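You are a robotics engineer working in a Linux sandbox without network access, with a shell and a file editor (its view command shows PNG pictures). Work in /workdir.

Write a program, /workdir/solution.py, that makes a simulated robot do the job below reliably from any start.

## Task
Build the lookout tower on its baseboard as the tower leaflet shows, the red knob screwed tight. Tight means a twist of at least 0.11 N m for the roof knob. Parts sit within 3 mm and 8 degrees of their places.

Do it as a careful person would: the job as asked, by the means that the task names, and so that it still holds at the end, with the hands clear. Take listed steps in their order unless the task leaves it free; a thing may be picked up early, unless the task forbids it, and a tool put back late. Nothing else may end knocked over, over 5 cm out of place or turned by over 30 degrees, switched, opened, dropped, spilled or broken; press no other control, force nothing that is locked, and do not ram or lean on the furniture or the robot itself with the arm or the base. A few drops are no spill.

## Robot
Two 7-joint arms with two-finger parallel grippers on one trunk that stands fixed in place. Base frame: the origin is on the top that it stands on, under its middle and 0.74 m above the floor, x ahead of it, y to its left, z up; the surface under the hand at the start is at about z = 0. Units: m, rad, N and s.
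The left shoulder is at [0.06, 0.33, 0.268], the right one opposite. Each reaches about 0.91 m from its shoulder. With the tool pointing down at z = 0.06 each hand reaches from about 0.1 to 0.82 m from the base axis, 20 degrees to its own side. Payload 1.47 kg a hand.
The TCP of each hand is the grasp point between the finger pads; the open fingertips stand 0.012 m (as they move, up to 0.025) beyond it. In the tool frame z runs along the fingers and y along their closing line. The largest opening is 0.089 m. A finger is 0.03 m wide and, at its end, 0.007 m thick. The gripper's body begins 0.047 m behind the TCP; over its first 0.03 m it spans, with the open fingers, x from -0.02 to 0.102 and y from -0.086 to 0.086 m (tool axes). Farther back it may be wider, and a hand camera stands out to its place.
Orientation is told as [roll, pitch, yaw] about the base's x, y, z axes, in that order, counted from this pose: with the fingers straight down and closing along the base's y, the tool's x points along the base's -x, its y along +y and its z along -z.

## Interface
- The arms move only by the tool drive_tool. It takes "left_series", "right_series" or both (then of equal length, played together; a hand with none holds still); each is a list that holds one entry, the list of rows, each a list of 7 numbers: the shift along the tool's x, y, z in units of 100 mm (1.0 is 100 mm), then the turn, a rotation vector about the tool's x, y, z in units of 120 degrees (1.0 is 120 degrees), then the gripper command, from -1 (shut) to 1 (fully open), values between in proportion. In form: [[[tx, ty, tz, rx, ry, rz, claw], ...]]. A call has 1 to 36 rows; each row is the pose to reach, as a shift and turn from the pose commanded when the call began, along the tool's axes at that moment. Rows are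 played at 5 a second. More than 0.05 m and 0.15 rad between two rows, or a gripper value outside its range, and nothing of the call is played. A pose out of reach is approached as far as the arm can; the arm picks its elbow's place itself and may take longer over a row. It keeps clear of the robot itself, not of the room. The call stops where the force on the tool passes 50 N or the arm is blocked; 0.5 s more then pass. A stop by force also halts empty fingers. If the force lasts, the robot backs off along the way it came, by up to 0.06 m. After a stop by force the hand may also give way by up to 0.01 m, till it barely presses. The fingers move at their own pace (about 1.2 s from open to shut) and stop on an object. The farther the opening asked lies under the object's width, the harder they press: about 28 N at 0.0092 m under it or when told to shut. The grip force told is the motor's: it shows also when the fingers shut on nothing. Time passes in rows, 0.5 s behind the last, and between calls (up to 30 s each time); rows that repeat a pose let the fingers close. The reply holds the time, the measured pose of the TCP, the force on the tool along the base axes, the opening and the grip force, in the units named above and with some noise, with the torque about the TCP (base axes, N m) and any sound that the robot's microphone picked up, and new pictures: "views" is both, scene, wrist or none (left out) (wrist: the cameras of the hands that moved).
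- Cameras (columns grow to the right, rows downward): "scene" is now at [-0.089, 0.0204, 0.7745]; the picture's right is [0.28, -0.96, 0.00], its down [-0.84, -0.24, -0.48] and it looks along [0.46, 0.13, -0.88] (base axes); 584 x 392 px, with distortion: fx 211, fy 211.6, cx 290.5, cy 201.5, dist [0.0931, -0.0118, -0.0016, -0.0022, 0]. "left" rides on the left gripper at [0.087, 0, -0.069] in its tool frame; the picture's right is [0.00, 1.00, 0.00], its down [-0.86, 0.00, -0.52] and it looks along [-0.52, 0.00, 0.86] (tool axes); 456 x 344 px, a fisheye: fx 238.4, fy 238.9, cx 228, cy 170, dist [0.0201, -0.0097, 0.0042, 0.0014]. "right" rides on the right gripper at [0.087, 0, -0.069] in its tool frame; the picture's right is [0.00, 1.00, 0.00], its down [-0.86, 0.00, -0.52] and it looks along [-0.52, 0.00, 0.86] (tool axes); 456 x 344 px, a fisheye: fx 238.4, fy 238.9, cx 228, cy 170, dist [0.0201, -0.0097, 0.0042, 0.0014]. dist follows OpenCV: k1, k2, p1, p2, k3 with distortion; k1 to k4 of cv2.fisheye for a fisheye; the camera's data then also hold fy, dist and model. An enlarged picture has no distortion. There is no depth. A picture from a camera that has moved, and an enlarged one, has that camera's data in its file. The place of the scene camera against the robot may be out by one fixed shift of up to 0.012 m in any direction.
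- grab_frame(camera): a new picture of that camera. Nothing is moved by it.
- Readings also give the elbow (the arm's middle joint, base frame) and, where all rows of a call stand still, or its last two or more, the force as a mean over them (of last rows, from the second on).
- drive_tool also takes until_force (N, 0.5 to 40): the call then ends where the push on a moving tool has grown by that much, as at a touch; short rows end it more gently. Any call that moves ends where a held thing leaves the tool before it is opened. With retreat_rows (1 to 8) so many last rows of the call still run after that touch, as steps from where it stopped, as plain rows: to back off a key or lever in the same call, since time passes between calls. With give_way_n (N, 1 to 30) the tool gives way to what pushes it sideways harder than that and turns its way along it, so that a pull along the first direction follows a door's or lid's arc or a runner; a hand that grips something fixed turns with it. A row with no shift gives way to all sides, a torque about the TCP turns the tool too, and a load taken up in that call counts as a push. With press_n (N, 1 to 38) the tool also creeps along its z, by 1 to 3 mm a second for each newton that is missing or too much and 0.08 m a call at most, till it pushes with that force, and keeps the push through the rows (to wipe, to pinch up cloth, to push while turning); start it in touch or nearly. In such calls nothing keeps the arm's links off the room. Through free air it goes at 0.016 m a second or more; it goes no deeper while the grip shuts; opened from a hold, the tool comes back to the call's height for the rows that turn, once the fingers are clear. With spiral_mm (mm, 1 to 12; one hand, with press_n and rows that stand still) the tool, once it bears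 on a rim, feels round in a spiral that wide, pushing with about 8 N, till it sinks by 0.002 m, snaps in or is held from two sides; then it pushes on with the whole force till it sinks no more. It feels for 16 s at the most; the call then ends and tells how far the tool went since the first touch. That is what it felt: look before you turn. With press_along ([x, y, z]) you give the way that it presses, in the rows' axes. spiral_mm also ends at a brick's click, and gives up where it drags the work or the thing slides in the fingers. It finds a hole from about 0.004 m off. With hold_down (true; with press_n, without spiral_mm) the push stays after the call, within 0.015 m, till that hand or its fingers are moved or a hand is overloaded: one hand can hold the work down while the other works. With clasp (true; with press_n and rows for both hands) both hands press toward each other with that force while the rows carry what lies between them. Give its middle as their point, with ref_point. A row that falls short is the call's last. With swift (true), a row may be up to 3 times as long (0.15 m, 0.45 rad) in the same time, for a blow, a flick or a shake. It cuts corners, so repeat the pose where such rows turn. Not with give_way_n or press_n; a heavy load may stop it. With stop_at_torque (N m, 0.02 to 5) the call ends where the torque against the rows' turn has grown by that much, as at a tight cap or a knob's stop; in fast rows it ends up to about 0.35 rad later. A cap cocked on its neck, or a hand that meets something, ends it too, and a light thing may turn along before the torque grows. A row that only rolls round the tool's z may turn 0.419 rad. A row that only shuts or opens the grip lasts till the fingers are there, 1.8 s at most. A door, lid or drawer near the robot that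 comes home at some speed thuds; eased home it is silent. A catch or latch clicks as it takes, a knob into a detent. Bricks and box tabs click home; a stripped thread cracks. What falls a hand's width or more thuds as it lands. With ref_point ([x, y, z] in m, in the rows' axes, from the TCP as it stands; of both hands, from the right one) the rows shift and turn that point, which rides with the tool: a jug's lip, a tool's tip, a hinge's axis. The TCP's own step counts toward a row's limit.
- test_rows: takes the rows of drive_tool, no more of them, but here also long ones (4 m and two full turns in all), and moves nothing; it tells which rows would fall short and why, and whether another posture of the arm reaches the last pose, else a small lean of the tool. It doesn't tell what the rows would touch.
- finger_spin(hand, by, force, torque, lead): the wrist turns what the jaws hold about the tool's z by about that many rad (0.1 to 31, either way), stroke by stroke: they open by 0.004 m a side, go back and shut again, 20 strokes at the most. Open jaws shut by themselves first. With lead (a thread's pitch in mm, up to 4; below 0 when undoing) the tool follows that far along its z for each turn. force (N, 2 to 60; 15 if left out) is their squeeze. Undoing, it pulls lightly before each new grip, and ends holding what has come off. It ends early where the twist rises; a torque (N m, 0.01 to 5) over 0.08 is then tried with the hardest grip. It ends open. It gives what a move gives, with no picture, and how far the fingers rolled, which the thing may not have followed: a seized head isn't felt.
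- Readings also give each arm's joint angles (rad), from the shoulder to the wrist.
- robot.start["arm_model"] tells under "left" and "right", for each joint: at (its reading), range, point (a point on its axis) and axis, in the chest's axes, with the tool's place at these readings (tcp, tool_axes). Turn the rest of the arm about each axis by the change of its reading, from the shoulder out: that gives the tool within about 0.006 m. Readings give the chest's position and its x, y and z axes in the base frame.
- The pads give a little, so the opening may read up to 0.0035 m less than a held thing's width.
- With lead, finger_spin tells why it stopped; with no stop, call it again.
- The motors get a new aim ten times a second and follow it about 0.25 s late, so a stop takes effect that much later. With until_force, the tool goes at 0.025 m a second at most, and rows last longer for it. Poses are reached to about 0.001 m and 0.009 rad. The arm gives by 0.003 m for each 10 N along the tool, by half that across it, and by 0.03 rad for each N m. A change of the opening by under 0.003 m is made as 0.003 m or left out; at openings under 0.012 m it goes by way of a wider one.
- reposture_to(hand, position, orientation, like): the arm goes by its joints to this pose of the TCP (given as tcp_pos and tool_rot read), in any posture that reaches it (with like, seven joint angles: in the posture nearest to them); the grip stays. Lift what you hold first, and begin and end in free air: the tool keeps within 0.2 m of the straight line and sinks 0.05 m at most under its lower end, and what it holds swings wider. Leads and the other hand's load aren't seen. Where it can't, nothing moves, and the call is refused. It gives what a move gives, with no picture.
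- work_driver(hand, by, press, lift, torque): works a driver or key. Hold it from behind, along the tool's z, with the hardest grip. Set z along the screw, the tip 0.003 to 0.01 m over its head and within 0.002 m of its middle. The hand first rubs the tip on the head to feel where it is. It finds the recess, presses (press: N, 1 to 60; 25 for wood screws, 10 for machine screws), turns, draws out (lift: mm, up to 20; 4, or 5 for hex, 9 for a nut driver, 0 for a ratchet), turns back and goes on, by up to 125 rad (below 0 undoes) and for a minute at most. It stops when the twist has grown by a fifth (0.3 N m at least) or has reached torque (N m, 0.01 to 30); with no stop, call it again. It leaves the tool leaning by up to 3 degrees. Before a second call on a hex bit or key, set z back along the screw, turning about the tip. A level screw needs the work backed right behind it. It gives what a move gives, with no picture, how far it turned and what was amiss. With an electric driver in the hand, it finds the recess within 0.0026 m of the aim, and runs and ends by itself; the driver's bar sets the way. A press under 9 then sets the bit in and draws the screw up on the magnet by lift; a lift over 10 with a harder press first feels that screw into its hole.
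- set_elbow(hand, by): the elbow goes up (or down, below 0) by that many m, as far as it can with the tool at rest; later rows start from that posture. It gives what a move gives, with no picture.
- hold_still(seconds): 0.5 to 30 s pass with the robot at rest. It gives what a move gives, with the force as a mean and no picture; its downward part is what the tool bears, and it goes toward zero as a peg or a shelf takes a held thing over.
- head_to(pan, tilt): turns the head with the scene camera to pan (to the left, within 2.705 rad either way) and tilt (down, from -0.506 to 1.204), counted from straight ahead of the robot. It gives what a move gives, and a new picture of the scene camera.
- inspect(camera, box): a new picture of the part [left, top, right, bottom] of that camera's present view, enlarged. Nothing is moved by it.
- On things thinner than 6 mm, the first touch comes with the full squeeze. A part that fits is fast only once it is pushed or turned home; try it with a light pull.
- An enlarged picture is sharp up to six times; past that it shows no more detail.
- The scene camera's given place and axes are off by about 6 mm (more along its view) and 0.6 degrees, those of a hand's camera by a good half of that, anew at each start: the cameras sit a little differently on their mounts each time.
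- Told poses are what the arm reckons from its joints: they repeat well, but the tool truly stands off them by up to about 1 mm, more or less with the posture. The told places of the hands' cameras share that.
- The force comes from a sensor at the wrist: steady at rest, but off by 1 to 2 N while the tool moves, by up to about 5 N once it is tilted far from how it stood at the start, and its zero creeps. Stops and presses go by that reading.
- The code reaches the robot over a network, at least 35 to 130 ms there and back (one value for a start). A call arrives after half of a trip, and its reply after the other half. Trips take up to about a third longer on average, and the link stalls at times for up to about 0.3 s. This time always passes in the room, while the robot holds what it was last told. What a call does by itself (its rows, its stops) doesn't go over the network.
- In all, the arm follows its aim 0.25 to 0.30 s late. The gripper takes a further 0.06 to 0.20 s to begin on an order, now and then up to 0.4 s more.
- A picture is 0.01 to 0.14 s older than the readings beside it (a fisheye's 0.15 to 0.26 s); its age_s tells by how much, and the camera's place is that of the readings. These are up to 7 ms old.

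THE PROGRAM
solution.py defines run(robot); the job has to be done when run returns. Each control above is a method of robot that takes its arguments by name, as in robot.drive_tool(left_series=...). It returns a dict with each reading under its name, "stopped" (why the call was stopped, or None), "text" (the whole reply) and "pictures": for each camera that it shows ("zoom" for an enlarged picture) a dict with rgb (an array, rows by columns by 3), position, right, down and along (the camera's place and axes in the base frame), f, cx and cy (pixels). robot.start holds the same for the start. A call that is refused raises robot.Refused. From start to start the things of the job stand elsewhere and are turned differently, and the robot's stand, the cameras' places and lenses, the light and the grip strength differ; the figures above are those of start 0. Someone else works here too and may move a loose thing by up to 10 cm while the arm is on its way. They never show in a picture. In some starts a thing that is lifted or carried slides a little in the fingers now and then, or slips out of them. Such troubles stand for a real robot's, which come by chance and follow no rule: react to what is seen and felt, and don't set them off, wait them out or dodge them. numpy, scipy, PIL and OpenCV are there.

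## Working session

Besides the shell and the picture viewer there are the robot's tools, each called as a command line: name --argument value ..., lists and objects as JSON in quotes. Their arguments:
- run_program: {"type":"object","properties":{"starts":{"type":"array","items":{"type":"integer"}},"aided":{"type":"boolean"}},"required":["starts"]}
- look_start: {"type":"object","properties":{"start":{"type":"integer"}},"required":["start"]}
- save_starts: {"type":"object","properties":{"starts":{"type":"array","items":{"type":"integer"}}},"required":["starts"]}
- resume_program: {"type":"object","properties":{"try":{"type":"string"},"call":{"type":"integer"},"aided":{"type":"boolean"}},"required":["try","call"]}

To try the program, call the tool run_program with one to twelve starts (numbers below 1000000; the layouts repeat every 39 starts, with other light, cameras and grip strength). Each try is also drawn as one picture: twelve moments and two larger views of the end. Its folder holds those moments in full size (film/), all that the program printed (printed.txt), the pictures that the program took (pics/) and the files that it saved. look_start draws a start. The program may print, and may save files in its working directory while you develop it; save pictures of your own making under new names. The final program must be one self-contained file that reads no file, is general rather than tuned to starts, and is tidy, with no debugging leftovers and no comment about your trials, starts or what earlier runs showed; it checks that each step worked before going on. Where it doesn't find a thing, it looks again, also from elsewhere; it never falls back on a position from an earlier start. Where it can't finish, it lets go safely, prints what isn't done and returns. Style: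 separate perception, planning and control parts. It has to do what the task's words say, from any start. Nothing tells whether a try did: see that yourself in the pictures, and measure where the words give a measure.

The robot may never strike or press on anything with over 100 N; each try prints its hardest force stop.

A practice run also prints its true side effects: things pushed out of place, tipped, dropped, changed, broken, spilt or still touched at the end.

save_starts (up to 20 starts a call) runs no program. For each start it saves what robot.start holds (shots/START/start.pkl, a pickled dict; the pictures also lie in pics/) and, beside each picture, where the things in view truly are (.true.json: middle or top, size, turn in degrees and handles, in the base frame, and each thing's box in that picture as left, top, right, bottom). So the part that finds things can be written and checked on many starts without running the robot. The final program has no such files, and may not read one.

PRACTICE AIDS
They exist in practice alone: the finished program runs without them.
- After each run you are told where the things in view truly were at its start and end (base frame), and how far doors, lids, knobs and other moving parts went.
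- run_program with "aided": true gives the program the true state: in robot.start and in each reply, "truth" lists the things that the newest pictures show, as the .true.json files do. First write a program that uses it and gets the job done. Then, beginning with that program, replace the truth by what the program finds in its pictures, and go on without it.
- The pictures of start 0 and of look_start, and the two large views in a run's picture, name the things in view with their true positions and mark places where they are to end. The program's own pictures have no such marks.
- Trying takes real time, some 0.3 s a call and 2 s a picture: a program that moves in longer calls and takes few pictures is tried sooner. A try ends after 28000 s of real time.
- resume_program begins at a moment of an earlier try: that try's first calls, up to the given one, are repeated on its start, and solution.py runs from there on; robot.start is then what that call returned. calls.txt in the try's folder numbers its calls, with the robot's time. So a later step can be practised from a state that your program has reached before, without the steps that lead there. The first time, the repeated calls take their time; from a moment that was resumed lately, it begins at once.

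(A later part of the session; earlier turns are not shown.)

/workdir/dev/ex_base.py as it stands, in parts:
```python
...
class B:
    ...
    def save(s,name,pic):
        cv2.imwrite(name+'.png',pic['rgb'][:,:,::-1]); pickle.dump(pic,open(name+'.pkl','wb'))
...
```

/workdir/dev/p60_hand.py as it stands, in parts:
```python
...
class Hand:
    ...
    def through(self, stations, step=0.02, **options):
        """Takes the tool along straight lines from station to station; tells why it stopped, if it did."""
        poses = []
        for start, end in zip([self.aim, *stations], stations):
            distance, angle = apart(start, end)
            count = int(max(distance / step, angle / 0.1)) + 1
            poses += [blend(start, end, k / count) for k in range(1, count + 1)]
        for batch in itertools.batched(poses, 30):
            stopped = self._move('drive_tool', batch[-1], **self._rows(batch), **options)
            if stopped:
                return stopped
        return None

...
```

View /workdir/runs/037_start106/film.png

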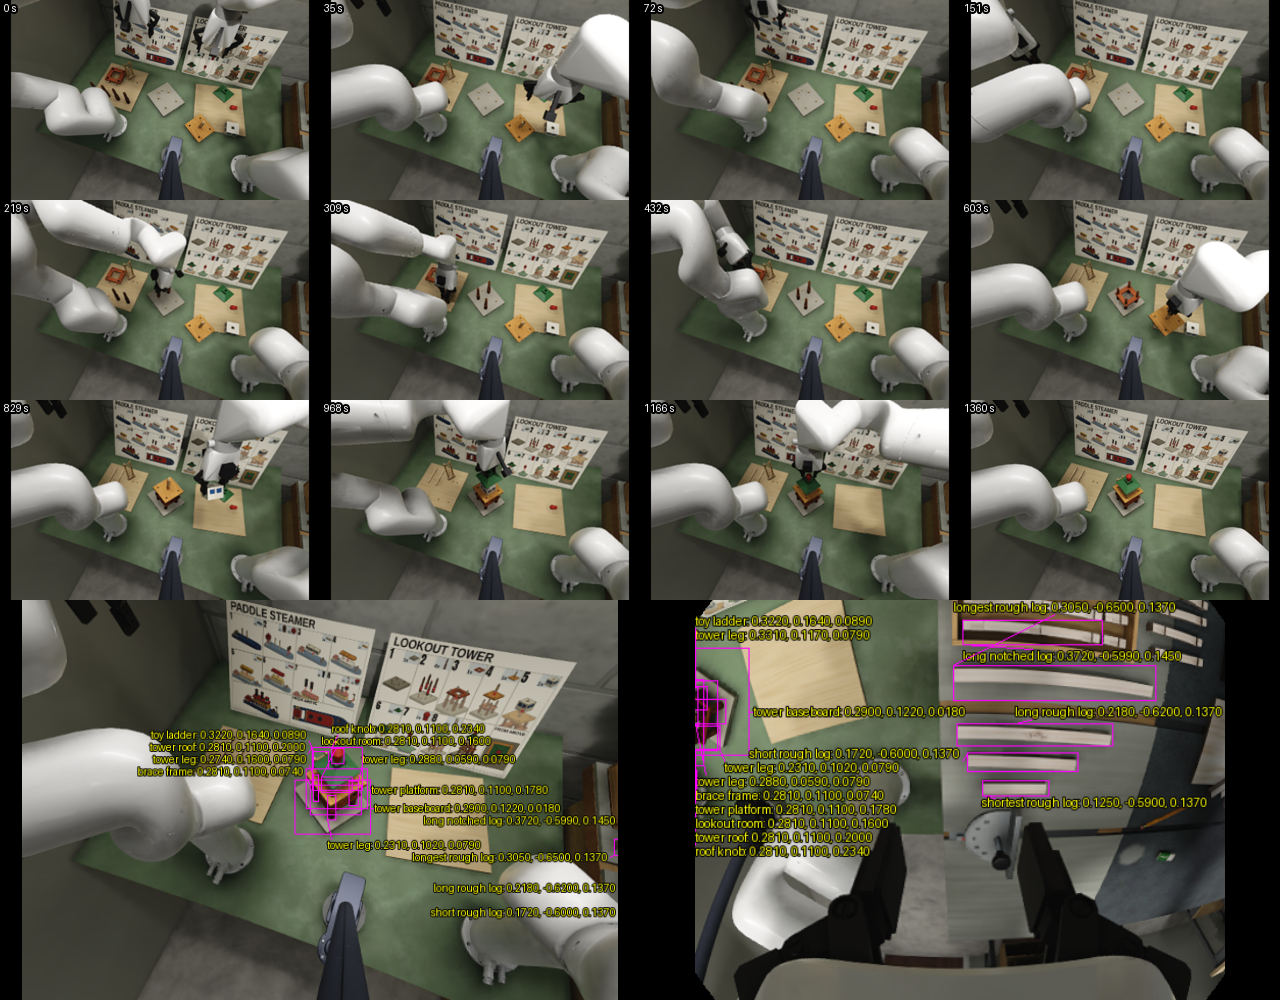

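```bash
cd /workdir && cat dev/p60_hand.py; awk '$2>540 && $2<800' runs/037_start106/calls.txt | tr '\n' ';' | sed 's/drive_tool/d/g'; ls runs/037_start106/pics | tr '\n' ' '
```

```text
# ======================================================================================
# Control
# ======================================================================================

class Trouble(Exception):
    """Something did not go as planned."""


class Refusal(Trouble):
    """The robot would not make a move."""


class Rig:
    """The robot and its latest readings."""

    def __init__(self, robot):
        self.robot, self.readings = robot, dict(robot.start)

    def call(self, control, **arguments):
        try:
            reply = getattr(self.robot, control)(**arguments)
        except self.robot.Refused as refusal:
            raise Refusal(f'{control} was refused: {refusal}') from None
        self.readings.update(reply)
        return reply


class Hand:
    """One arm with its gripper and its camera."""

    GIVE = 0.4 * MM

    def __init__(self, rig, world, side):
        self.rig, self.world, self.side = rig, world, side
        self.pilot, self.device = Pilot(world, side), Camera()
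        self.lens = View(rig.readings['pictures'][side], self.device)
        self.lens_in_tool = inverse(self.tool) @ self.lens.told
        self.aim, self.opening = self.tool, MAX_OPENING
        self.other = self.load = self.visit = None
        self.at_rest = True

    def _reading(self, name):
        return np.array(self.rig.readings[f'{self.side}_{name}'], float)

    @property
    def tool(self):
        return pose(self._reading('tcp_pos'), Rotation.from_euler('xyz', self._reading('tool_rot')).as_matrix() @ TOOL_DOWN)

    @property
    def joints(self):
        return self._reading('joint angles')

    @property
    def width(self):
        return float(self._reading('width'))

    @property
    def load_covers(self):
        return [(self.load.thing.part.shape, self.tool @ self.load.in_tool, 1.5 * MM)] if self.load else []

    def grips(self, grasp):
        return -4.5 * MM < self.width - grasp.width < 3 * MM

    def _move(self, control, aim, **arguments):
        """Makes a call that moves the arm and keeps track of the commanded pose; tells why it stopped, if it did."""
        stopped = self.rig.call(control, **arguments)['stopped']
        self.at_rest = False
        self.other.pilot.other_joints = self.joints
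        miss = (np.inf, np.inf) if stopped or aim is None else apart(aim, self.tool)
        self.aim = aim if np.all(np.less(miss, (1.5 * MM, 0.02))) else self.tool
        if aim is not None and not stopped and np.any(np.greater(miss, (9 * MM, 0.08))):
            stopped = 'the tool fell short'
        if self.load and not self.grips(self.load.grasp):
            raise Trouble(f'the {self.load.thing.part.name} slipped out of the fingers')
        return stopped

    def _rows(self, poses):
        claw = float(np.clip(2 * self.opening / MAX_OPENING - 1, -1, 1))
        steps = [inverse(self.aim) @ target for target in poses]
        rows = [[*map(float, step[:3, 3] * 10), *map(float, turn_vector(step) / np.radians(120)), claw] for step in steps]
        return {f'{self.side}_series': [rows]}

    def through(self, stations, step=0.02, **options):
        """Takes the tool along straight lines from station to station; tells why it stopped, if it did."""
        poses = []
        for start, end in zip([self.aim, *stations], stations):
            distance, angle = apart(start, end)
            count = int(max(distance / step, angle / 0.1)) + 1
            poses += [blend(start, end, k / count) for k in range(1, count + 1)]
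        for batch in itertools.batched(poses, 30):
            stopped = self._move('drive_tool', batch[-1], **self._rows(batch), **options)
            if stopped:
                return stopped
        return None

    def feel(self, stations, step=2 * MM, near=0.0, push=4.5):
        """Goes gently through stations and tells whether it met something: twice in one place, or once near the end."""
        met = None
        for _ in range(8):
            if not self.through(stations, step, until_force=push):
                return False
            if apart(stations[-1], self.tool)[0] < near or (met is not None and apart(met, self.tool)[0] < 1.5 * MM):
                break
            met = self.tool
            passed = np.argmin([np.dot(apart(station, met), (1, 0.1)) for station in stations])
            stations = stations[passed + 1:] or stations[-1:]
        return True

    def glide(self, stations, push=7):
        """Goes through stations where nothing should be in the way."""
        if self.feel(stations, 0.02, push=push) and apart(stations[-1], self.tool)[0] > 1.5 * MM:
            raise Trouble('the hand met something')

    def press_down(self, force, spiral_mm=0):
        """Pushes straight down from where the hand is, with spiral_mm feeling round for a way on; then eases off."""
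        options = {'press_n': force, 'press_along': (self.aim[:3, :3].T @ -EZ).tolist()}
        self._move('drive_tool', None, **self._rows([self.aim] * 8), **options, **({'spiral_mm': spiral_mm} if spiral_mm else {}))
        push = self._reading('wrist_force')[2]
        if push > 3:
            self.through([shifted(self.aim, EZ * push * self.GIVE)])

    def spin(self, angle, lead, torque):
        """Turns what lies between the fingers, and tells whether the torque was reached. The fingers end open."""
        stopped = self._move('finger_spin', None, hand=self.side, by=angle, lead=lead, torque=torque)
        self.opening = self.width
        return 'twist' in (stopped or '')

    def tighten(self, torque):
        """Turns what lies between the fingers in small steps up to the torque, and gives the highest torque felt.

        It bears down meanwhile, so that the work does not turn along on the table. The fingers end open.
        """
        def twist():
            self.settle()
            return self._reading('ft_torque')[2]

        opening, step, steps = self.opening, 0.06, 15
        self.glide([self.aim @ yawed((0, 0, 0), min(0.0, self.pilot.arm.spare_roll(self.joints) - step * steps))])
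        self.set_opening(0.0)
        self.through([shifted(self.aim, -EZ * 5 * MM)])
        zero, peak = twist(), 0.0
        for _ in range(steps):
            self.through([self.aim @ yawed((0, 0, 0), step)])
            peak = max(peak, twist() - zero)
            note('twist', round(peak, 2), self._reading('wrist_force'))
            if peak >= torque:
                break
        self.through([shifted(self.aim @ yawed((0, 0, 0), -4 * step), EZ * 3 * MM)])
        self.set_opening(opening)
        return peak

    def unscrew(self, lead):
        """Undoes what lies between the fingers, and tells whether it has come off and is held."""
        stopped = self._move('finger_spin', None, hand=self.side, by=-25.0, lead=-lead, torque=0.3)
        self.opening = self.width
        return 'off' in (stopped or '')

    def set_opening(self, opening):
        self.opening = float(np.clip(opening, 0, MAX_OPENING))
        self.through([self.aim])

    def let_go(self, opening):
        self.load = None
        self.set_opening(opening)

    def enter(self, hold):
        """Goes to the top of a hold's way down."""
        self.other.park()
        self.travel(hold.high)
        way = [shifted(hold.tool, shift) for shift in hold.way[::2]]
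        if 'fall short' in self.rig.call('test_rows', **self._rows(way[::-1] + way))['text']:
            raise Trouble('the arm cannot get down there and up again')
        self.visit = hold

    def withdraw(self):
        """Leaves the hold that it visits by that hold's way up."""
        if self.visit:
            way, rise = self.visit.way, self.aim[2, 3] - self.visit.tool[2, 3]
            here = [np.interp(rise, way[:, 2], column) for column in way.T]
            self.glide([shifted(self.aim, shift - here) for shift in way if shift[2] > rise + 2 * MM], 15)
            self.visit = None

    def travel(self, goal):
        """Goes to a posture through free air."""
        self.withdraw()
        if np.abs(goal - self.joints).max() < 0.02:
            return
        way = self.pilot.route(self.joints, goal, self.width, self.load)
        if way is None:
            raise Trouble('no free way for the arm')
        for a, b in zip([self.joints, *way], way):
            for joints in self.pilot.hops(a, b):
                self._hop(joints)

    def _hop(self, joints):
        """Goes to a nearby posture. Where the robot refuses that, the tool goes part of the way in plain rows first."""
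        arm = self.pilot.arm
        tool = arm.forward(joints)[0][0]
        for share in (0.3, 0.5, 1.0):
            try:
                stopped = self._move('reposture_to', tool, hand=self.side, position=tool[:3, 3].tolist(),
                                     orientation=roll_pitch_yaw(tool[:3, :3] @ TOOL_DOWN), like=joints.tolist())
            except Refusal:
                self.glide(list(arm.forward(self.joints + np.linspace(0, share, 9)[1:, None] * (joints - self.joints))[0]), 12)
                continue
            if stopped or np.linalg.norm(np.diff(arm.balls([self.joints, joints])[0], axis=0), axis=2).max() > 0.08:
                raise Trouble(f'the arm did not get to its posture: {stopped}')
            return

    def park(self):
        self.travel(self.pilot.parking)

    def settle(self):
        if not self.at_rest:
            self.rig.call('hold_still', seconds=0.5)
            self.at_rest = True

    def look(self, point, radius):
        """An enlarged picture of what lies within radius of the point."""
        self.settle()
        self.lens.told = self.tool @ self.lens_in_tool
        size = np.array(self.lens.rgb.shape[1::-1])
        half = np.clip(self.lens.focal[0] * np.arctan2(radius, np.linalg.norm(point - self.lens.eye)), 38, size[1] / 2)
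        centre = np.clip(self.lens.project(point), half, size - half)
        box = [int(round(edge)) for edge in (*(centre - half), *(centre + half))]
        picture = self.rig.call('inspect', camera=self.side, box=box)['pictures']['zoom']
        covers = [(gripper_shape(round(self.width / MM)), self.tool, 1.0 * MM)]
        covers += [(links_shape(hand.pilot.arm, hand.joints), np.eye(4), 0.0) for hand in (self, self.other)]
        return View(picture, self.device, covers)

    def look_around(self, point, radius, distance, slants, count, earlier=(), aim=None):
        """Pictures of one place from up to count sides, unlike each other and the earlier eye points."""
        self.withdraw()
        self.other.park()
        joints, sights, costs = self.pilot.viewpoints(point, distance, slants, self.width, aim)
        seen = [unit(point - eye) for eye in earlier]
        views = []
        while len(views) < count and np.isfinite(costs).any():
            novelty = np.arccos(np.clip(sights @ np.transpose(seen), -1, 1)).min(1) if seen else 0.0
            best = np.argmin(costs + 0.35 * self.pilot.arm.travel(self.joints, joints) - 4 * np.minimum(novelty, 0.9))
            costs[best] = np.inf
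            if self.pilot.route(self.joints, joints[best], self.width, self.load):
                self.travel(joints[best])
                views.append(self.look(point, radius))
                seen.append(sights[best])
        return views
284 541.8 s d;285 542.8 s hold_still;286 542.9 s inspect;287 545.1 s reposture_to;288 545.2 s test_rows;289 546.3 s hold_still;290 546.3 s inspect;291 549.0 s d;292 549.8 s d;293 550.9 s hold_still;294 551.0 s inspect;295 553.6 s d;296 554.7 s hold_still;297 554.8 s inspect;298 555.8 s d;299 561.5 s d;300 562.7 s d;301 568.4 s d;302 569.5 s hold_still;303 569.5 s inspect;304 572.4 s d;305 575.9 s reposture_to;306 579.4 s reposture_to;307 579.5 s test_rows;308 580.5 s hold_still;309 580.6 s inspect;310 587.4 s d;311 588.5 s hold_still;312 588.6 s inspect;313 591.4 s d;314 592.8 s d;315 595.6 s d;316 601.5 s d;317 602.5 s hold_still;318 602.6 s inspect;319 606.3 s reposture_to;320 606.4 s test_rows;321 607.5 s hold_still;322 607.5 s inspect;323 609.2 s d;324 610.3 s d;325 612.2 s d;326 614.6 s reposture_to;327 616.8 s reposture_to;328 619.5 s reposture_to;329 620.6 s hold_still;330 620.7 s inspect;331 623.0 s reposture_to;332 624.0 s hold_still;333 624.1 s inspect;334 626.3 s reposture_to;335 627.4 s hold_still;336 627.5 s inspect;337 629.4 s reposture_to;338 630.5 s hold_still;339 630.6 s inspect;340 634.0 s reposture_to;341 635.0 s hold_still;342 635.1 s inspect;343 637.5 s reposture_to;344 638.5 s hold_still;345 638.6 s inspect;346 639.7 s hold_still;347 639.8 s inspect;348 645.0 s reposture_to;349 647.4 s reposture_to;350 647.5 s test_rows;351 648.5 s hold_still;352 648.6 s inspect;353 655.0 s d;354 656.0 s d;355 661.9 s d;356 662.9 s hold_still;357 663.0 s inspect;358 668.7 s reposture_to;359 668.7 s test_rows;360 669.8 s hold_still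;361 669.8 s inspect;362 676.4 s d;363 677.4 s d;364 683.2 s d;365 684.4 s hold_still;366 684.4 s inspect;367 686.7 s d;368 693.3 s d;369 695.0 s d;370 696.0 s d;371 697.5 s d;372 703.3 s d;373 705.0 s reposture_to;374 706.1 s hold_still;375 706.1 s inspect;376 708.2 s reposture_to;377 709.2 s hold_still;378 709.3 s inspect;379 711.5 s reposture_to;380 712.6 s hold_still;381 712.7 s inspect;382 718.0 s reposture_to;383 719.0 s hold_still;384 719.1 s inspect;385 721.8 s reposture_to;386 722.9 s hold_still;387 723.0 s inspect;388 727.7 s reposture_to;389 728.7 s hold_still;390 728.8 s inspect;391 732.4 s reposture_to;392 733.7 s hold_still;393 733.8 s inspect;394 736.1 s reposture_to;395 737.2 s hold_still;396 737.3 s inspect;397 739.5 s reposture_to;398 740.5 s hold_still;399 740.6 s inspect;400 742.0 s d;401 744.6 s reposture_to;402 746.5 s reposture_to;403 749.1 s reposture_to;404 749.2 s test_rows;405 750.2 s hold_still;406 750.3 s inspect;407 757.9 s d;408 759.0 s hold_still;409 759.0 s inspect;410 761.9 s d;411 763.3 s d;412 771.1 s d;413 772.2 s hold_still;414 772.2 s inspect;415 775.8 s reposture_to;416 775.9 s test_rows;417 777.0 s hold_still;418 777.0 s inspect;419 779.4 s d;420 780.2 s d;421 781.2 s hold_still;422 781.3 s inspect;423 782.5 s d;424 783.5 s hold_still;425 783.6 s inspect;426 784.5 s d;427 787.2 s d;428 788.4 s d;429 791.8 s d;430 792.9 s hold_still;431 793.0 s inspect;432 795.8 s d;433 798.3 s reposture_to;000_left.json 000_left.png 000_right.json 000_right.png 000_scene.json 000_scene.png 005_zoom.json 005_zoom.png 009_zoom.json 009_zoom.png 012_zoom.json 012_zoom.png 016_zoom.json 016_zoom.png 019_zoom.json 019_zoom.png 023_zoom.json 023_zoom.png 027_zoom.json 027_zoom.png 031_zoom.json 031_zoom.png 035_zoom.json 035_zoom.png 040_zoom.json 040_zoom.png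 044_zoom.json 044_zoom.png 047_zoom.json 047_zoom.png 051_zoom.json 051_zoom.png 054_zoom.json 054_zoom.png 058_zoom.json 058_zoom.png 062_zoom.json 062_zoom.png 065_zoom.json 065_zoom.png 069_zoom.json 069_zoom.png 074_zoom.json 074_zoom.png 078_zoom.json 078_zoom.png 081_zoom.json 081_zoom.png 088_zoom.json 088_zoom.png 092_zoom.json 092_zoom.png 098_zoom.json 098_zoom.png 102_zoom.json 102_zoom.png 107_zoom.json 107_zoom.png 110_zoom.json 110_zoom.png 117_zoom.json 117_zoom.png 123_zoom.json 123_zoom.png 127_zoom.json 127_zoom.png 133_zoom.json 133_zoom.png 137_zoom.json 137_zoom.png 142_zoom.json 142_zoom.png 145_zoom.json 145_zoom.png 152_zoom.json 152_zoom.png 157_zoom.json 157_zoom.png 161_zoom.json 161_zoom.png 167_zoom.json 167_zoom.png 171_zoom.json 171_zoom.png 175_zoom.json 175_zoom.png 179_zoom.json 179_zoom.png 186_zoom.json 186_zoom.png 191_zoom.json 191_zoom.png 194_zoom.json 194_zoom.png 203_zoom.json 203_zoom.png 206_zoom.json 206_zoom.png 210_zoom.json 210_zoom.png 213_zoom.json 213_zoom.png 216_zoom.json 216_zoom.png 219_zoom.json 219_zoom.png 222_zoom.json 222_zoom.png 226_zoom.json 226_zoom.png 229_zoom.json 229_zoom.png 236_zoom.json 236_zoom.png 239_zoom.json 239_zoom.png 242_zoom.json 242_zoom.png 245_zoom.json 245_zoom.png 249_zoom.json 249_zoom.png 252_zoom.json 252_zoom.png 258_zoom.json 258_zoom.png 261_zoom.json 261_zoom.png 267_zoom.json 267_zoom.png 272_zoom.json 272_zoom.png 275_zoom.json 275_zoom.png 285_zoom.json 285_zoom.png 288_zoom.json 288_zoom.png 294_zoom.json 294_zoom.png 298_zoom.json 298_zoom.png 302_zoom.json 302_zoom.png 305_zoom.json 305_zoom.png 312_zoom.json 312_zoom.png 317_zoom.json 317_zoom.png 320_zoom.json 320_zoom.png 326_zoom.json 326_zoom.png 330_zoom.json 330_zoom.png 334_zoom.json 334_zoom.png 337_zoom.json 337_zoom.png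 343_zoom.json 343_zoom.png 350_zoom.json 350_zoom.png 353_zoom.json 353_zoom.png 360_zoom.json 360_zoom.png 364_zoom.json 364_zoom.png 372_zoom.json 372_zoom.png 375_zoom.json 375_zoom.png 378_zoom.json 378_zoom.png 381_zoom.json 381_zoom.png 385_zoom.json 385_zoom.png 388_zoom.json 388_zoom.png 390_zoom.json 390_zoom.png 395_zoom.json 395_zoom.png 400_zoom.json 400_zoom.png 405_zoom.json 405_zoom.png 410_zoom.json 410_zoom.png 420_zoom.json 420_zoom.png 423_zoom.json 423_zoom.png 426_zoom.json 426_zoom.png 429_zoom.json 429_zoom.png 432_zoom.json 432_zoom.png 435_zoom.json 435_zoom.png 438_zoom.json 438_zoom.png 441_zoom.json 441_zoom.png 444_zoom.json 444_zoom.png 452_zoom.json 452_zoom.png 455_zoom.json 455_zoom.png 460_zoom.json 460_zoom.png 464_zoom.json 464_zoom.png 468_zoom.json 468_zoom.png 471_zoom.json 471_zoom.png 478_zoom.json 478_zoom.png 484_zoom.json 484_zoom.png 487_zoom.json 487_zoom.png 492_zoom.json 492_zoom.png 498_zoom.json 498_zoom.png 502_zoom.json 502_zoom.png 505_zoom.json 505_zoom.png 512_zoom.json 512_zoom.png 517_zoom.json 517_zoom.png 521_zoom.json 521_zoom.png 529_zoom.json 529_zoom.png 532_zoom.json 532_zoom.png 535_zoom.json 535_zoom.png 538_zoom.json 538_zoom.png 541_zoom.json 541_zoom.png 544_zoom.json 544_zoom.png 548_zoom.json 548_zoom.png 551_zoom.json 551_zoom.png 554_zoom.json 554_zoom.png 561_zoom.json 561_zoom.png 564_zoom.json 564_zoom.png 569_zoom.json 569_zoom.png 574_zoom.json 574_zoom.png 577_zoom.json 577_zoom.png 581_zoom.json 581_zoom.png 587_zoom.json 587_zoom.png 593_zoom.json 593_zoom.png 596_zoom.json 596_zoom.png 602_zoom.json 602_zoom.png 608_zoom.json 608_zoom.png 611_zoom.json 611_zoom.png 621_zoom.json 621_zoom.png 624_zoom.json 624_zoom.png 630_zoom.json 630_zoom.png 634_zoom.json 634_zoom.png 638_zoom.json 638_zoom.png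 641_zoom.json 641_zoom.png 675_zoom.json 675_zoom.png 682_zoom.json 682_zoom.png 686_zoom.json 686_zoom.png 691_zoom.json 691_zoom.png 695_zoom.json 695_zoom.png 699_zoom.json 699_zoom.png 702_zoom.json 702_zoom.png 708_zoom.json 708_zoom.png 711_zoom.json 711_zoom.png 714_zoom.json 714_zoom.png 717_zoom.json 717_zoom.png 
```

```bash
cd /workdir && cat dev/p70_job.py; cat dev/m_resume.py dev/devlog.py
```

```text
# ======================================================================================
# The job
# ======================================================================================

class Scout:
    """Takes the hands' cameras round to keep the picture of the table true."""

    ZONES = {'right': 0.92, 'left': 0.28}
    MIDDLE = 0.6

    def __init__(self, world, hands):
        self.world, self.hands, self.stock = world, hands, Stocktaker(world)
        self.hunted_from = collections.defaultdict(list)

    def _zone(self, back):
        return np.array([0.3, self.world.wall - back, 0.02])

    def views_of(self, point, radius, distance, slants, count, earlier=(), aim=None):
        """Pictures of a place by the nearer free hand, and by the other one if that does not get enough."""
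        views = []
        for hand in sorted(self.hands.values(), key=lambda hand: np.linalg.norm(hand.tool[:2, 3] - point[:2])):
            if len(views) < count and not hand.load:
                eyes = [*earlier, *(view.eye for view in views)]
                views += hand.look_around(point, radius, distance, slants, count - len(views), eyes, aim)
        return views

    def _calibrate(self, hand):
        """Finds the baseboard with one hand's camera and learns from it how that camera sits."""
        middle, eyes = self._zone(self.MIDDLE), []
        for _ in range(4):
            wide = hand.look_around(middle, 0.24, 0.4, (0.3,), 1, eyes)
            eyes += [view.eye for view in wide]
            if not wide:
                continue
            learn_table_tint(wide[0])
            sureness, place = search(BASEBOARD, wide, self.stock.spots(middle, 0.22))
            if sureness > FAIR:
                close = hand.look_around(apply(place, BASEBOARD.shape.middle), 0.13, 0.3, (0.2, 0.45, 0.7), 4, eyes[-1:])
                sureness, place = self.stock.calibrate(hand.device, place, wide + close)
                note('calibrated', hand.side, round(sureness, 2), place[:3, 3], np.degrees(yaw_of(place)))
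                if sureness > SURE:
                    return yawed([*place[:2, 3], 0], yaw_of(place)), wide
        raise Trouble('the baseboard is not to be seen')

    def survey(self):
        """Finds the baseboard, the furniture and the parts."""
        views = []
        for side, back in self.ZONES.items():
            place, wide = self._calibrate(self.hands[side])
            views += wide + self.hands[side].look_around(self._zone(back), 0.27, 0.42, (0.3, 0.5), 4)
        self.world.tower = Tower(Thing(BASEBOARD, place))
        self.world.parts.append(self.world.tower.baseboard)
        self.stock.measure_wall(views)
        if not self.stock.find_leaflets(views):
            feet = [self._zone(self.MIDDLE + side * 0.23) + 0.2 * EX for side in (-1, 1)]
            self.stock.find_leaflets([view for foot in feet for view in self.views_of(foot, 0.3, 0.42, (0.5, 0.7), 2)])
        self.stock.take_stock(views, self.stock.spots())
        self.hunt()

    def hunt(self, near=(0, 0)):
        """Looks all over the table, from ever new sides, while parts are missing."""
        zones = sorted((self.MIDDLE, *self.ZONES.values()), key=lambda back: abs(self._zone(back)[1] - near[1]))
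        for slants, back in itertools.product(((0.2, 0.45), (0.35, 0.7)), zones):
            if self.world.missing:
                note('hunt', [part.name for part in self.world.missing])
                views = self.views_of(self._zone(back), 0.3, 0.42, slants, 4, self.hunted_from[back][-8:])
                self.hunted_from[back] += [view.eye for view in views]
                self.stock.take_stock(views, self.stock.spots(self._zone(back), 0.36))

    def review(self, point):
        """Looks afresh at the loose parts near a point."""
        point = np.array([*point[:2], 0.02])
        views = self.views_of(point, 0.19, 0.33, (0.25, 0.55), 3)
        self.stock.take_stock(views, self.stock.spots(point, 0.17))
        note('review', point, [part.name for part in self.world.missing])

    def examine(self, thing):
        """Measures a part from close by, and tells whether it is there."""
        views = self.views_of(thing.middle, thing.part.shape.radius + 0.025, 0.27, (0.3, 0.6), 3, aim=thing)
        thing.examined = True
        if not self.stock.refine(thing, views):
            return False
        self.world.bound_wall_by(thing)
        return True

    def find_tower(self):
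        """Finds the tower again after it has been shifted."""
        tower, eyes = self.world.tower, []
        for _ in range(2):
            views = self.views_of(tower.place[:3, 3], 0.24, 0.42, (0.25, 0.5), 4, eyes)
            eyes += [view.eye for view in views]
            if self.stock.follow_tower(views) or self.stock.find_tower(views):
                return
        raise Trouble('the tower is not to be seen')

    def _tower_views(self):
        tower = self.world.tower
        top = max(thing.middle[2] for thing in tower.things)
        return self.views_of(apply(tower.place, [0, 0, top / 2 + 0.01]), 0.11 + top / 5, 0.33, (0.6, 0.9), 3)

    def check_tower(self):
        """Looks at the tower from all round; parts that are not on their seats count as loose again."""
        tower = self.world.tower
        views = self._tower_views()
        if not self.stock.follow_tower(views):
            self.find_tower()
            views = self._tower_views()
        for step in reversed(list(tower.built)):
            if (self.stock.offset_from_seat(step, views) or 0.0) > TOLERANCE:
                self.world.forget(tower.built.pop(step))
            elif step.part in (PLATFORM, ROOM, ROOF, KNOB):
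                break
        for part in self.world.missing:
            self.stock.find(part, views, tower.perches(), SURE)
        tower.in_doubt = False

    def clear_doubts(self):
        """Looks again wherever the picture of the table may be wrong."""
        places, point = self.world.places_in_doubt, None
        if self.world.tower.in_doubt:
            self.check_tower()
        while places:
            point = places[0]
            self.review(point)
            places[:] = [place for place in places if np.linalg.norm(place[:2] - point[:2]) > 0.06]
        if point is not None:
            self.hunt(point)


class Fitter:
    """Takes parts up, puts them down and fits them on the tower."""

    HOVER = 5 * MM
    HOME = 2.2 * MM
    KNOB_LEAD = 1.5
    SNUG_TORQUE, LEAST_TORQUE, KNOB_TORQUE = 0.07, 0.135, 0.16

    def __init__(self, world):
        self.world, self.stock = world, Stocktaker(world)

    def _arrive(self, hand, hold, skip=()):
        """Goes to the top of a hold and looks whether anything has been moved down there. Gives that view."""
        hand.enter(hold)
        view = hand.look(hold.place[:3, 3], 0.25)
        if not self.stock.all_in_place(view, hold.place[:3, 3], list(skip), hand.load_covers):
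            raise Trouble('something has been moved')
        return view

    def take(self, hand, thing, hold):
        """Grasps a loose part, looking on the way down whether it is still there, and lifts it."""
        def follow(view):
            if not self.stock.follow(thing, view):
                raise Trouble(f'the {thing.part.name} is not where it was')
            return thing.place @ side_up @ hold.grasp.tool

        side_up = inverse(thing.place) @ hold.place
        hand.withdraw()
        hand.set_opening(hold.opening)
        goal = follow(self._arrive(hand, hold, [thing]))
        hand.glide([shifted(goal, shift) for shift in hold.way[4:][::-1]])
        goal = follow(hand.look(thing.middle, thing.part.shape.radius + 0.02))
        if hand.feel([shifted(goal, shift) for shift in hold.way[4::-2]], 4 * MM, 3 * MM):
            if apart(hand.tool, goal)[0] > 3 * MM:
                raise Trouble(f'the fingers met something over the {thing.part.name}')
            hand.through([shifted(hand.aim, EZ * 0.8 * MM)])
        if self.world.tower.bears(KNOB_STEP, thing):
            self._unscrew(hand, thing)
        hand.set_opening(0.0)
        note('width', hand.width, hold.grasp.width)
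        if not hand.grips(hold.grasp):
            raise Trouble(f'the fingers missed the {thing.part.name}')
        in_tool = inverse(hand.tool) @ thing.place @ side_up
        in_tool[1, 3] -= apply(in_tool, hold.grasp.centre)[1]
        self.world.lift(thing)
        hand.load = Load(thing, hold.grasp.as_held(in_tool))
        hand.withdraw()
        self.sight_load(hand)

    def _unscrew(self, hand, thing):
        """Frees a knob that has not gone home, so that it can be put on anew."""
        in_tool = inverse(hand.tool) @ thing.place
        if not any(hand.unscrew(self.KNOB_LEAD) for _ in range(5)):
            raise Trouble('the knob does not come off')
        thing.place = hand.tool @ in_tool

    def sight_load(self, hand, radius=0.0):
        """Sees how the part lies in the fingers, and gives the view for further use."""
        shape = hand.load.thing.part.shape
        middle = apply(hand.tool @ hand.load.in_tool, shape.middle * [1, 1, 0.5])
        view = hand.look(middle, max(shape.radius + 0.015, radius))
        self.stock.follow_load(hand.load, hand.tool, view)
        return view

    def put_down(self, hand, hold):
        """Stands the part in the hand on the table."""
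        self._arrive(hand, hold)
        hand.glide([shifted(hold.place @ hand.load.grasp.tool, shift) for shift in hold.way[3:][::-1]])
        self.sight_load(hand)
        goal = hold.place @ hand.load.grasp.tool
        hand.glide([shifted(goal, hold.way[2])])
        hand.feel([shifted(goal, -EZ * 6 * MM)], near=8 * MM)
        note('put down', (hand.tool[:3, 3] - goal[:3, 3]) / MM)
        if hand.tool[2, 3] > goal[2, 3] + 4.5 * MM:
            raise Trouble(f'the {hand.load.thing.part.name} does not get down to the table')
        self.world.set_down(hold.place)
        hand.let_go(hold.opening)
        hand.withdraw()

    def push(self, hand, thing, start, end):
        """Sets the shut fingers down behind a part and pushes it along; it then has to be looked for again."""
        stroke = end.place[:3, 3] - start.place[:3, 3]
        hand.withdraw()
        hand.set_opening(0.0)
        self._arrive(hand, start)
        hand.glide([shifted(start.tool, shift) for shift in start.way[::-1]], 4.5)
        self.world.places_in_doubt.append(thing.middle + stroke)
        self.world.forget(thing)
        hand.visit = end
        met = hand.feel([end.tool], 4 * MM)
        hand.glide([shifted(hand.aim, -0.012 * unit(stroke))])
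        hand.withdraw()
        if met:
            raise Trouble(f'the {thing.part.name} does not slide any farther')

    def set_aside(self, hand, spot):
        """Lowers the part in the hand over a free spot just as it hangs, until it touches, and lets go."""
        middle = apply(hand.tool @ hand.load.in_tool, hand.load.thing.part.shape.middle)
        hand.through([shifted(hand.aim, (spot - middle) * [1, 1, 0])], until_force=7)
        above, hand.visit = hand.aim, None
        hand.feel([shifted(above, -EZ * above[2, 3])], 4 * MM)
        self.world.lose_held(hand.tool[:3, 3])
        hand.let_go(hand.width + 0.02)
        hand.through([above], until_force=15)

    def _line_up(self, hand, step, side_up):
        """Brings the part just over its pegs or post by sight; gives the tool's pose with the part on its seat."""
        def seated():
            return self.world.tower.seat(step) @ side_up @ hand.load.grasp.tool

        for rise in (0.012, 0.0):
            hand.glide([shifted(seated(), EZ * (step.slide + self.HOVER + rise))])
            if not self.stock.follow_tower([self.sight_load(hand, 0.075)], hand.load_covers):
                raise Trouble('the tower is not where it was')
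        hand.glide([shifted(seated(), EZ * (step.slide + self.HOVER))])
        return seated()

    def _push_on(self, hand, step, seated):
        """Lowers the part until it bears; where it catches, presses, then feels round. Tells how far it is from home."""
        def lower():
            home = pose([*hand.aim[:2, 3], seated[2, 3] + step.thread - 8 * MM], hand.aim[:3, :3])
            hand.feel([home], 3 * MM if step.slide > 0.03 else 2 * MM, 10 * MM)
            note('short', step.label, round((hand.tool[2, 3] - seated[2, 3] - step.thread) / MM, 1), (hand.tool[:2, 3] - seated[:2, 3]) / MM)
            return hand.tool[2, 3] - seated[2, 3] - step.thread

        short, stuck = lower(), 0
        while short > self.HOME and stuck < 2:
            hand.press_down(10, spiral_mm=3.5 * stuck)
            before, short = short, lower()
            stuck = stuck + 1 if short > before - 2 * MM else 0
        return short

    def fit_on(self, hand, step, hold):
        """Puts the part in the hand on its seat and lets go. Tells whether it was felt to get all the way."""
        tower = self.world.tower
        side_up = inverse(tower.seat(step)) @ hold.place
        self._arrive(hand, hold)
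        way = [shift for shift in hold.way[::-1] if shift[2] > step.slide + self.HOVER + 0.012]
        hand.glide([shifted(hold.place @ hand.load.grasp.tool, shift) for shift in way])
        for _ in range(3):
            short = self._push_on(hand, step, self._line_up(hand, step, side_up))
            if short < max(step.slide - step.thread - 5 * MM, self.HOME):
                break
            hand.glide([shifted(hand.aim, EZ * 0.012)], 12)
        else:
            raise Trouble(f'the {step.label} does not go on')
        load = hand.load
        self.world.set_down(tower.seat(step) @ side_up)
        tower.built[step] = load.thing
        if step.thread:
            hand.load = None
            self._screw_down(hand, step, load.grasp)
        hand.let_go(hold.opening)
        hand.withdraw()
        return -4 * MM < short < self.HOME

    def _screw_down(self, hand, step, grasp):
        """Spins the knob until it bears on the roof, then tightens it."""
        centre = self.world.tower.seat(step)[:3, 3] + EZ * (grasp.tool[2, 3] + 1 * MM)
        for _ in range(7):
            snug = hand.spin(18.0, self.KNOB_LEAD, self.SNUG_TORQUE)
            note('spin', snug, (hand.tool[:3, 3] - centre) / MM)
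            hand.glide([pose(centre, turn_onto(hand.aim[:3, 2], -EZ) @ hand.aim[:3, :3])])
            if snug and self._tighten(hand):
                return
        self.world.tower.built.pop(step)
        raise Trouble('the knob does not get tight')

    def _tighten(self, hand):
        """Tightens the snug knob in measured steps, else with the hardest grip; tells whether it is tight."""
        torque = hand.tighten(self.KNOB_TORQUE)
        print(f'The knob took a twist of {torque:.2f} N m.')
        return torque > self.LEAST_TORQUE or hand.spin(0.8, self.KNOB_LEAD, self.KNOB_TORQUE)

    def seems_seated(self, hand, step):
        """Whether one view from above shows the part just fitted on its seat."""
        views = [hand.look(self.world.tower.built[step].middle, 0.11)]
        offset = self.stock.offset_from_seat(step, views) if self.stock.follow_tower(views) else None
        return offset is not None and offset < TOLERANCE

    def back_off(self, hand):
        """After trouble: takes the hand up again, with the part if it still has it."""
        if hand.load and not hand.grips(hand.load.grasp):
            self.world.lose_held(hand.tool[:3, 3])
            hand.load = None
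        if hand.visit and not hand.load:
            hand.let_go(hand.visit.opening)
        try:
            hand.withdraw()
        finally:
            hand.visit = None


class Job:
    """Builds the tower step by step, and starts afresh from what it sees after any trouble."""

    MOVES_PER_STEP = 16

    def __init__(self, robot):
        rig = Rig(robot)
        scene = View(robot.start['pictures']['scene'], Camera())
        learn_table_tint(scene)
        self.world = World(robot.start, guess_wall(scene))
        self.hands = {side: Hand(rig, self.world, side) for side in SIDES}
        for hand in self.hands.values():
            hand.other = self.hands[hand.pilot.other_side]
            hand.pilot.other_joints = hand.other.joints
        self.scout, self.fitter = Scout(self.world, self.hands), Fitter(self.world)
        self.planner = Planner(self.world, {side: hand.pilot for side, hand in self.hands.items()})

    def _plan(self, step):
        """The next transfer; parts that lie or lean are measured from close by first."""
        if not any(thing.part is step.part for thing in self.world.loose):
            self.scout.hunt()
        for thing in self.world.loose:
            if tilt_of(thing.place) > 0.03 and not thing.examined and not self.scout.examine(thing):
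                self.world.forget(thing)
                raise Trouble(f'the {thing.part.name} is not where it was')
        for hand in self.hands.values():
            hand.pilot.other_joints = hand.other.pilot.parking
        transfer = self.planner.plan(step)
        for hand in self.hands.values():
            hand.pilot.other_joints = hand.other.joints
        if transfer is None:
            candidates = [thing for thing in self.world.loose if thing.part is step.part]
            self.world.places_in_doubt += [thing.middle for thing in candidates]
            raise Trouble(f'no way to take the {step.part.name}' if candidates else f'no {step.part.name} is to be seen')
        note('transfer', step.label, describe(transfer))
        return transfer

    def advance(self, step):
        """Makes one transfer toward this step."""
        tower = self.world.tower
        for thing in self.world.loose:
            if not step.thread and tower.bears(step, thing):
                tower.built[step] = thing
                return
        transfer = self._plan(step)
        hand, thing, hold = self.hands[transfer.side], transfer.thing, transfer.pick
        try:
            if transfer.pushes:
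                self.fitter.push(hand, thing, hold, transfer.put)
                return
            self.fitter.take(hand, thing, hold)
            hold = transfer.put
            if thing.part.mismatch(hand.load.in_tool, inverse(hold.grasp.tool)) > 6 * MM:
                other_hold = self.planner.hold_for(hand.side, hand.load, hold.place, transfer.final)
                if other_hold is None:
                    raise Trouble(f'the {thing.part.name} has shifted in the fingers')
                hold = other_hold
            if transfer.final:
                tower.in_doubt = True
                seated = self.fitter.fit_on(hand, step, hold) and self.fitter.seems_seated(hand, step)
                tower.in_doubt = not (seated and tower.steps_left)
            else:
                self.fitter.put_down(hand, hold)
        except Trouble:
            hand.pilot.mishaps.append(hold.tool)
            self.world.places_in_doubt.append(hold.place[:3, 3])
            raise

    def unload(self, hand):
        """Gets rid of a part that is still in the hand: stood up in order if there is a way, else as it hangs."""
        self.fitter.sight_load(hand)
        hand.load.rests_tried += 1
        hold = hand.load.rests_tried <= 2 and self.planner.rest_for(hand.side, hand.load, hand.joints)
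        if hold:
            hand.pilot.mishaps.append(hold.tool)
            self.fitter.put_down(hand, hold)
            hand.pilot.mishaps.pop()
        else:
            self.fitter.set_aside(hand, (self.planner.free_spots(hand.load.thing, 1) or [hand.tool[:3, 3]])[0])

    def recover(self):
        """Brings the hands up and empty, and looks again at whatever is in doubt."""
        for hand in self.hands.values():
            self.fitter.back_off(hand)
        for hand in self.hands.values():
            self.scout.clear_doubts()
            if hand.load:
                self.unload(hand)
        self.scout.clear_doubts()

    def build(self):
        self.scout.survey()
        tower, moves = self.world.tower, collections.Counter()
        while tower.steps_left or tower.in_doubt:
            step = (tower.steps_left or STEPS[-1:])[0]
            moves[step] += 1
            if moves[step] > self.MOVES_PER_STEP:
                raise Trouble(f'the {step.label} could not be fitted')
            try:
                self.recover()
                if tower.steps_left:
                    self.advance(tower.steps_left[0])
            except Trouble as trouble:
                print(f'{step.label}: {trouble}')
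                note('TROUBLE', step.label, trouble)

    def finish(self):
        """Lets go of everything, takes the hands away and says what is not done."""
        for hand in [*self.hands.values()] * 3:
            try:
                self.fitter.back_off(hand)
                if hand.load:
                    self.unload(hand)
                hand.park()
            except Trouble as trouble:
                print(f'While clearing the {hand.side} hand: {trouble}')
        left = self.world.tower.steps_left if self.world.tower else STEPS
        print('Not done: ' + ', '.join(step.label for step in left) if left else 'The tower is built.')


def run(robot):
    job = Job(robot)
    try:
        job.build()
    except Trouble as trouble:
        print(f'Giving up: {trouble}')
    finally:
        job.finish()

_init = Job.__init__
def _resumed_init(self, robot):
    class R:
        start = pickle.load(open('/workdir/shots/%d/start.pkl' % RESUME_START, 'rb'))
        def __getattr__(s, n): return getattr(robot, n)
    _init(self, R())
    for hand in self.hands.values():
        hand.rig.call('hold_still', seconds=0.5)
        hand.aim, hand.opening = hand.tool, hand.width
        hand.pilot.other_joints = hand.other.joints
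Job.__init__ = _resumed_init
RESUME_START = 94


# ---------------- dev only ----------------
import pickle, time, traceback
np.set_printoptions(precision=4, suppress=True, linewidth=200)
VIEWS = []
_look = Hand.look
def _logged_look(self, point, radius):
    v = _look(self, point, radius)
    v.tag = f'{len(VIEWS):03d}'; v.side = self.side
    rec = dict(pic=self.rig.readings['pictures']['zoom'], side=self.side, tool=self.tool, width=self.width, point=np.array(point), radius=radius,
               joints={h.side: h.joints for h in (self, self.other)}, mount=self.device.mount.copy(), tint=self.device.table_tint, t=self.rig.readings['t'], truth=self.rig.readings.get('truth'),
               load=None if self.load is None else (self.load.thing.part.name, self.load.in_tool.copy()),
               parts=[(t.part.name, t.place.copy()) for t in self.world.things])
    VIEWS.append(None)
    pickle.dump(rec, open(f'v{v.tag}.pkl', 'wb'))
    return v
Hand.look = _logged_look
LOG = open('log.txt', 'w', buffering=1)
def _fmt(x):
    if isinstance(x, np.ndarray): return np.array2string(x, precision=3 if np.abs(x).max() < 1 and x.size == 3 and False else 2, separator=',').replace(' ', '')
    if isinstance(x, (float, np.floating)): return f'{x:.4g}'
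    return str(x)
def note(*a):
    print(f'#{NCALL[0]}', *map(_fmt, a), file=LOG)
def describe(tr):
    f = lambda h: f"{np.degrees(angle_between(h.tool[:3,2],-EZ)):.0f}deg/{h.opening*1000:.0f}/{h.cost:.1f}"
    return f"{tr.thing.part.name} at {np.round(tr.thing.middle,3)} tilt {np.degrees(tilt_of(tr.thing.place)):.0f} {tr.side} {f(tr.pick)}>{f(tr.put)}{'' if tr.final else ' REST'+str(np.round(tr.put.place[:2,3],2))}"
_call = Rig.call
NCALL = [0]
def _logged_call(self, control, **a):
    NCALL[0] += 1
    try:
        r = _call(self, control, **a)
    except Trouble as e:
        print(f'  #{NCALL[0]} {control} REFUSED {e}', file=LOG); raise
    if control == 'test_rows' and 'every row' not in r['text']:
        print(f'#{NCALL[0]} TEST', r['text'][:400], _fmt(np.array(self.readings[('left' if 'left_series' in a else 'right') + '_joint angles'])), file=LOG)
    if control not in ('inspect', 'hold_still', 'grab_frame', 'test_rows'):
        side = a.get('hand') or ('left' if 'left_series' in a else 'right')
        opts = {k: v for k, v in a.items() if k not in ('hand', 'left_series', 'right_series', 'position', 'orientation', 'like')}
        rows = len(a.get(side + '_series', [[]])[0])
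        extra = [l for l in r['text'].split('\n') if l and not l.split(':')[0].startswith(('left_', 'right_', 'chest', 'head', 'left j', 'right j')) and not l.startswith('t:')]
        print(f"    .{NCALL[0]} t={r['t']} {control[:5]} {side[0]} n={rows} {opts or ''} p={r[side+'_tcp_pos']} r={r[side+'_tool_rot']} F={r[side+'_wrist_force']} T={r[side+'_ft_torque']} w={r[side+'_width']}", ' / '.join(extra)[:700], file=LOG)
    return r
Rig.call = _logged_call
_move = Hand._move
def _logged_move(self, control, aim, **a):
    try: return _move(self, control, aim, **a)
    finally:
        if aim is not None: print('        err', _fmt((self.tool[:3, 3] - aim[:3, 3]) / MM), _fmt(np.degrees(turn_vector(self.tool @ inverse(aim)))), file=LOG)
Hand._move = _logged_move
_run = run
def run(robot):
    pickle.dump(robot.start, open('start.pkl', 'wb'))
    t0 = time.process_time()
    try:
        _run(robot)
    except Exception:
        traceback.print_exc(file=LOG); print(traceback.format_exc()[-500:])
    print('calls', NCALL[0], 'pics', len(VIEWS), 'cpu', round(time.process_time() - t0))
```

```bash
cd /workdir && cat dev/mont.py | head -30; python - <<'E'
from PIL import Image, ImageDraw
ns=[330,334,337,343,350,353,360,364,372,375,378,381,385,388,390,395,400,405,410,420]
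W=Image.new('RGB',(5*300,4*300))
for i,n in enumerate(ns):
    im=Image.open(f'runs/037_start106/pics/{n}_zoom.png').convert('RGB'); im.thumbnail((300,300))
    ImageDraw.Draw(im).text((3,3),str(n),fill='yellow')
    W.paste(im,(i%5*300,i//5*300))
W.save('/tmp/m106.png')
E
```

```text
import sys
from PIL import Image, ImageDraw
def mont(files,cols,out='/tmp/m.png',rot=False,size=None):
    ims=[Image.open(f).convert('RGB') for f in files]
    if rot: ims=[i.rotate(180) for i in ims]
    if size: ims=[i.resize((int(i.width*size/max(i.size)),int(i.height*size/max(i.size)))) for i in ims]
    w=max(i.width for i in ims);h=max(i.height for i in ims)
    W=Image.new('RGB',(w*cols,h*((len(ims)+cols-1)//cols)))
    for k,i in enumerate(ims):
        ImageDraw.Draw(i).text((2,2),'/'.join(files[k].split('/')[-2:])[-40:],fill=(255,255,0))
        W.paste(i,(w*(k%cols),h*(k//cols)))
    W.save(out)
if __name__=='__main__':
    a=sys.argv[1:]; rot='-r' in a; a=[x for x in a if x!='-r']
    size=None
    if '-s' in a: i=a.index('-s'); size=int(a[i+1]); del a[i:i+2]
    mont(a[2:],int(a[1]),a[0],rot,size)
```

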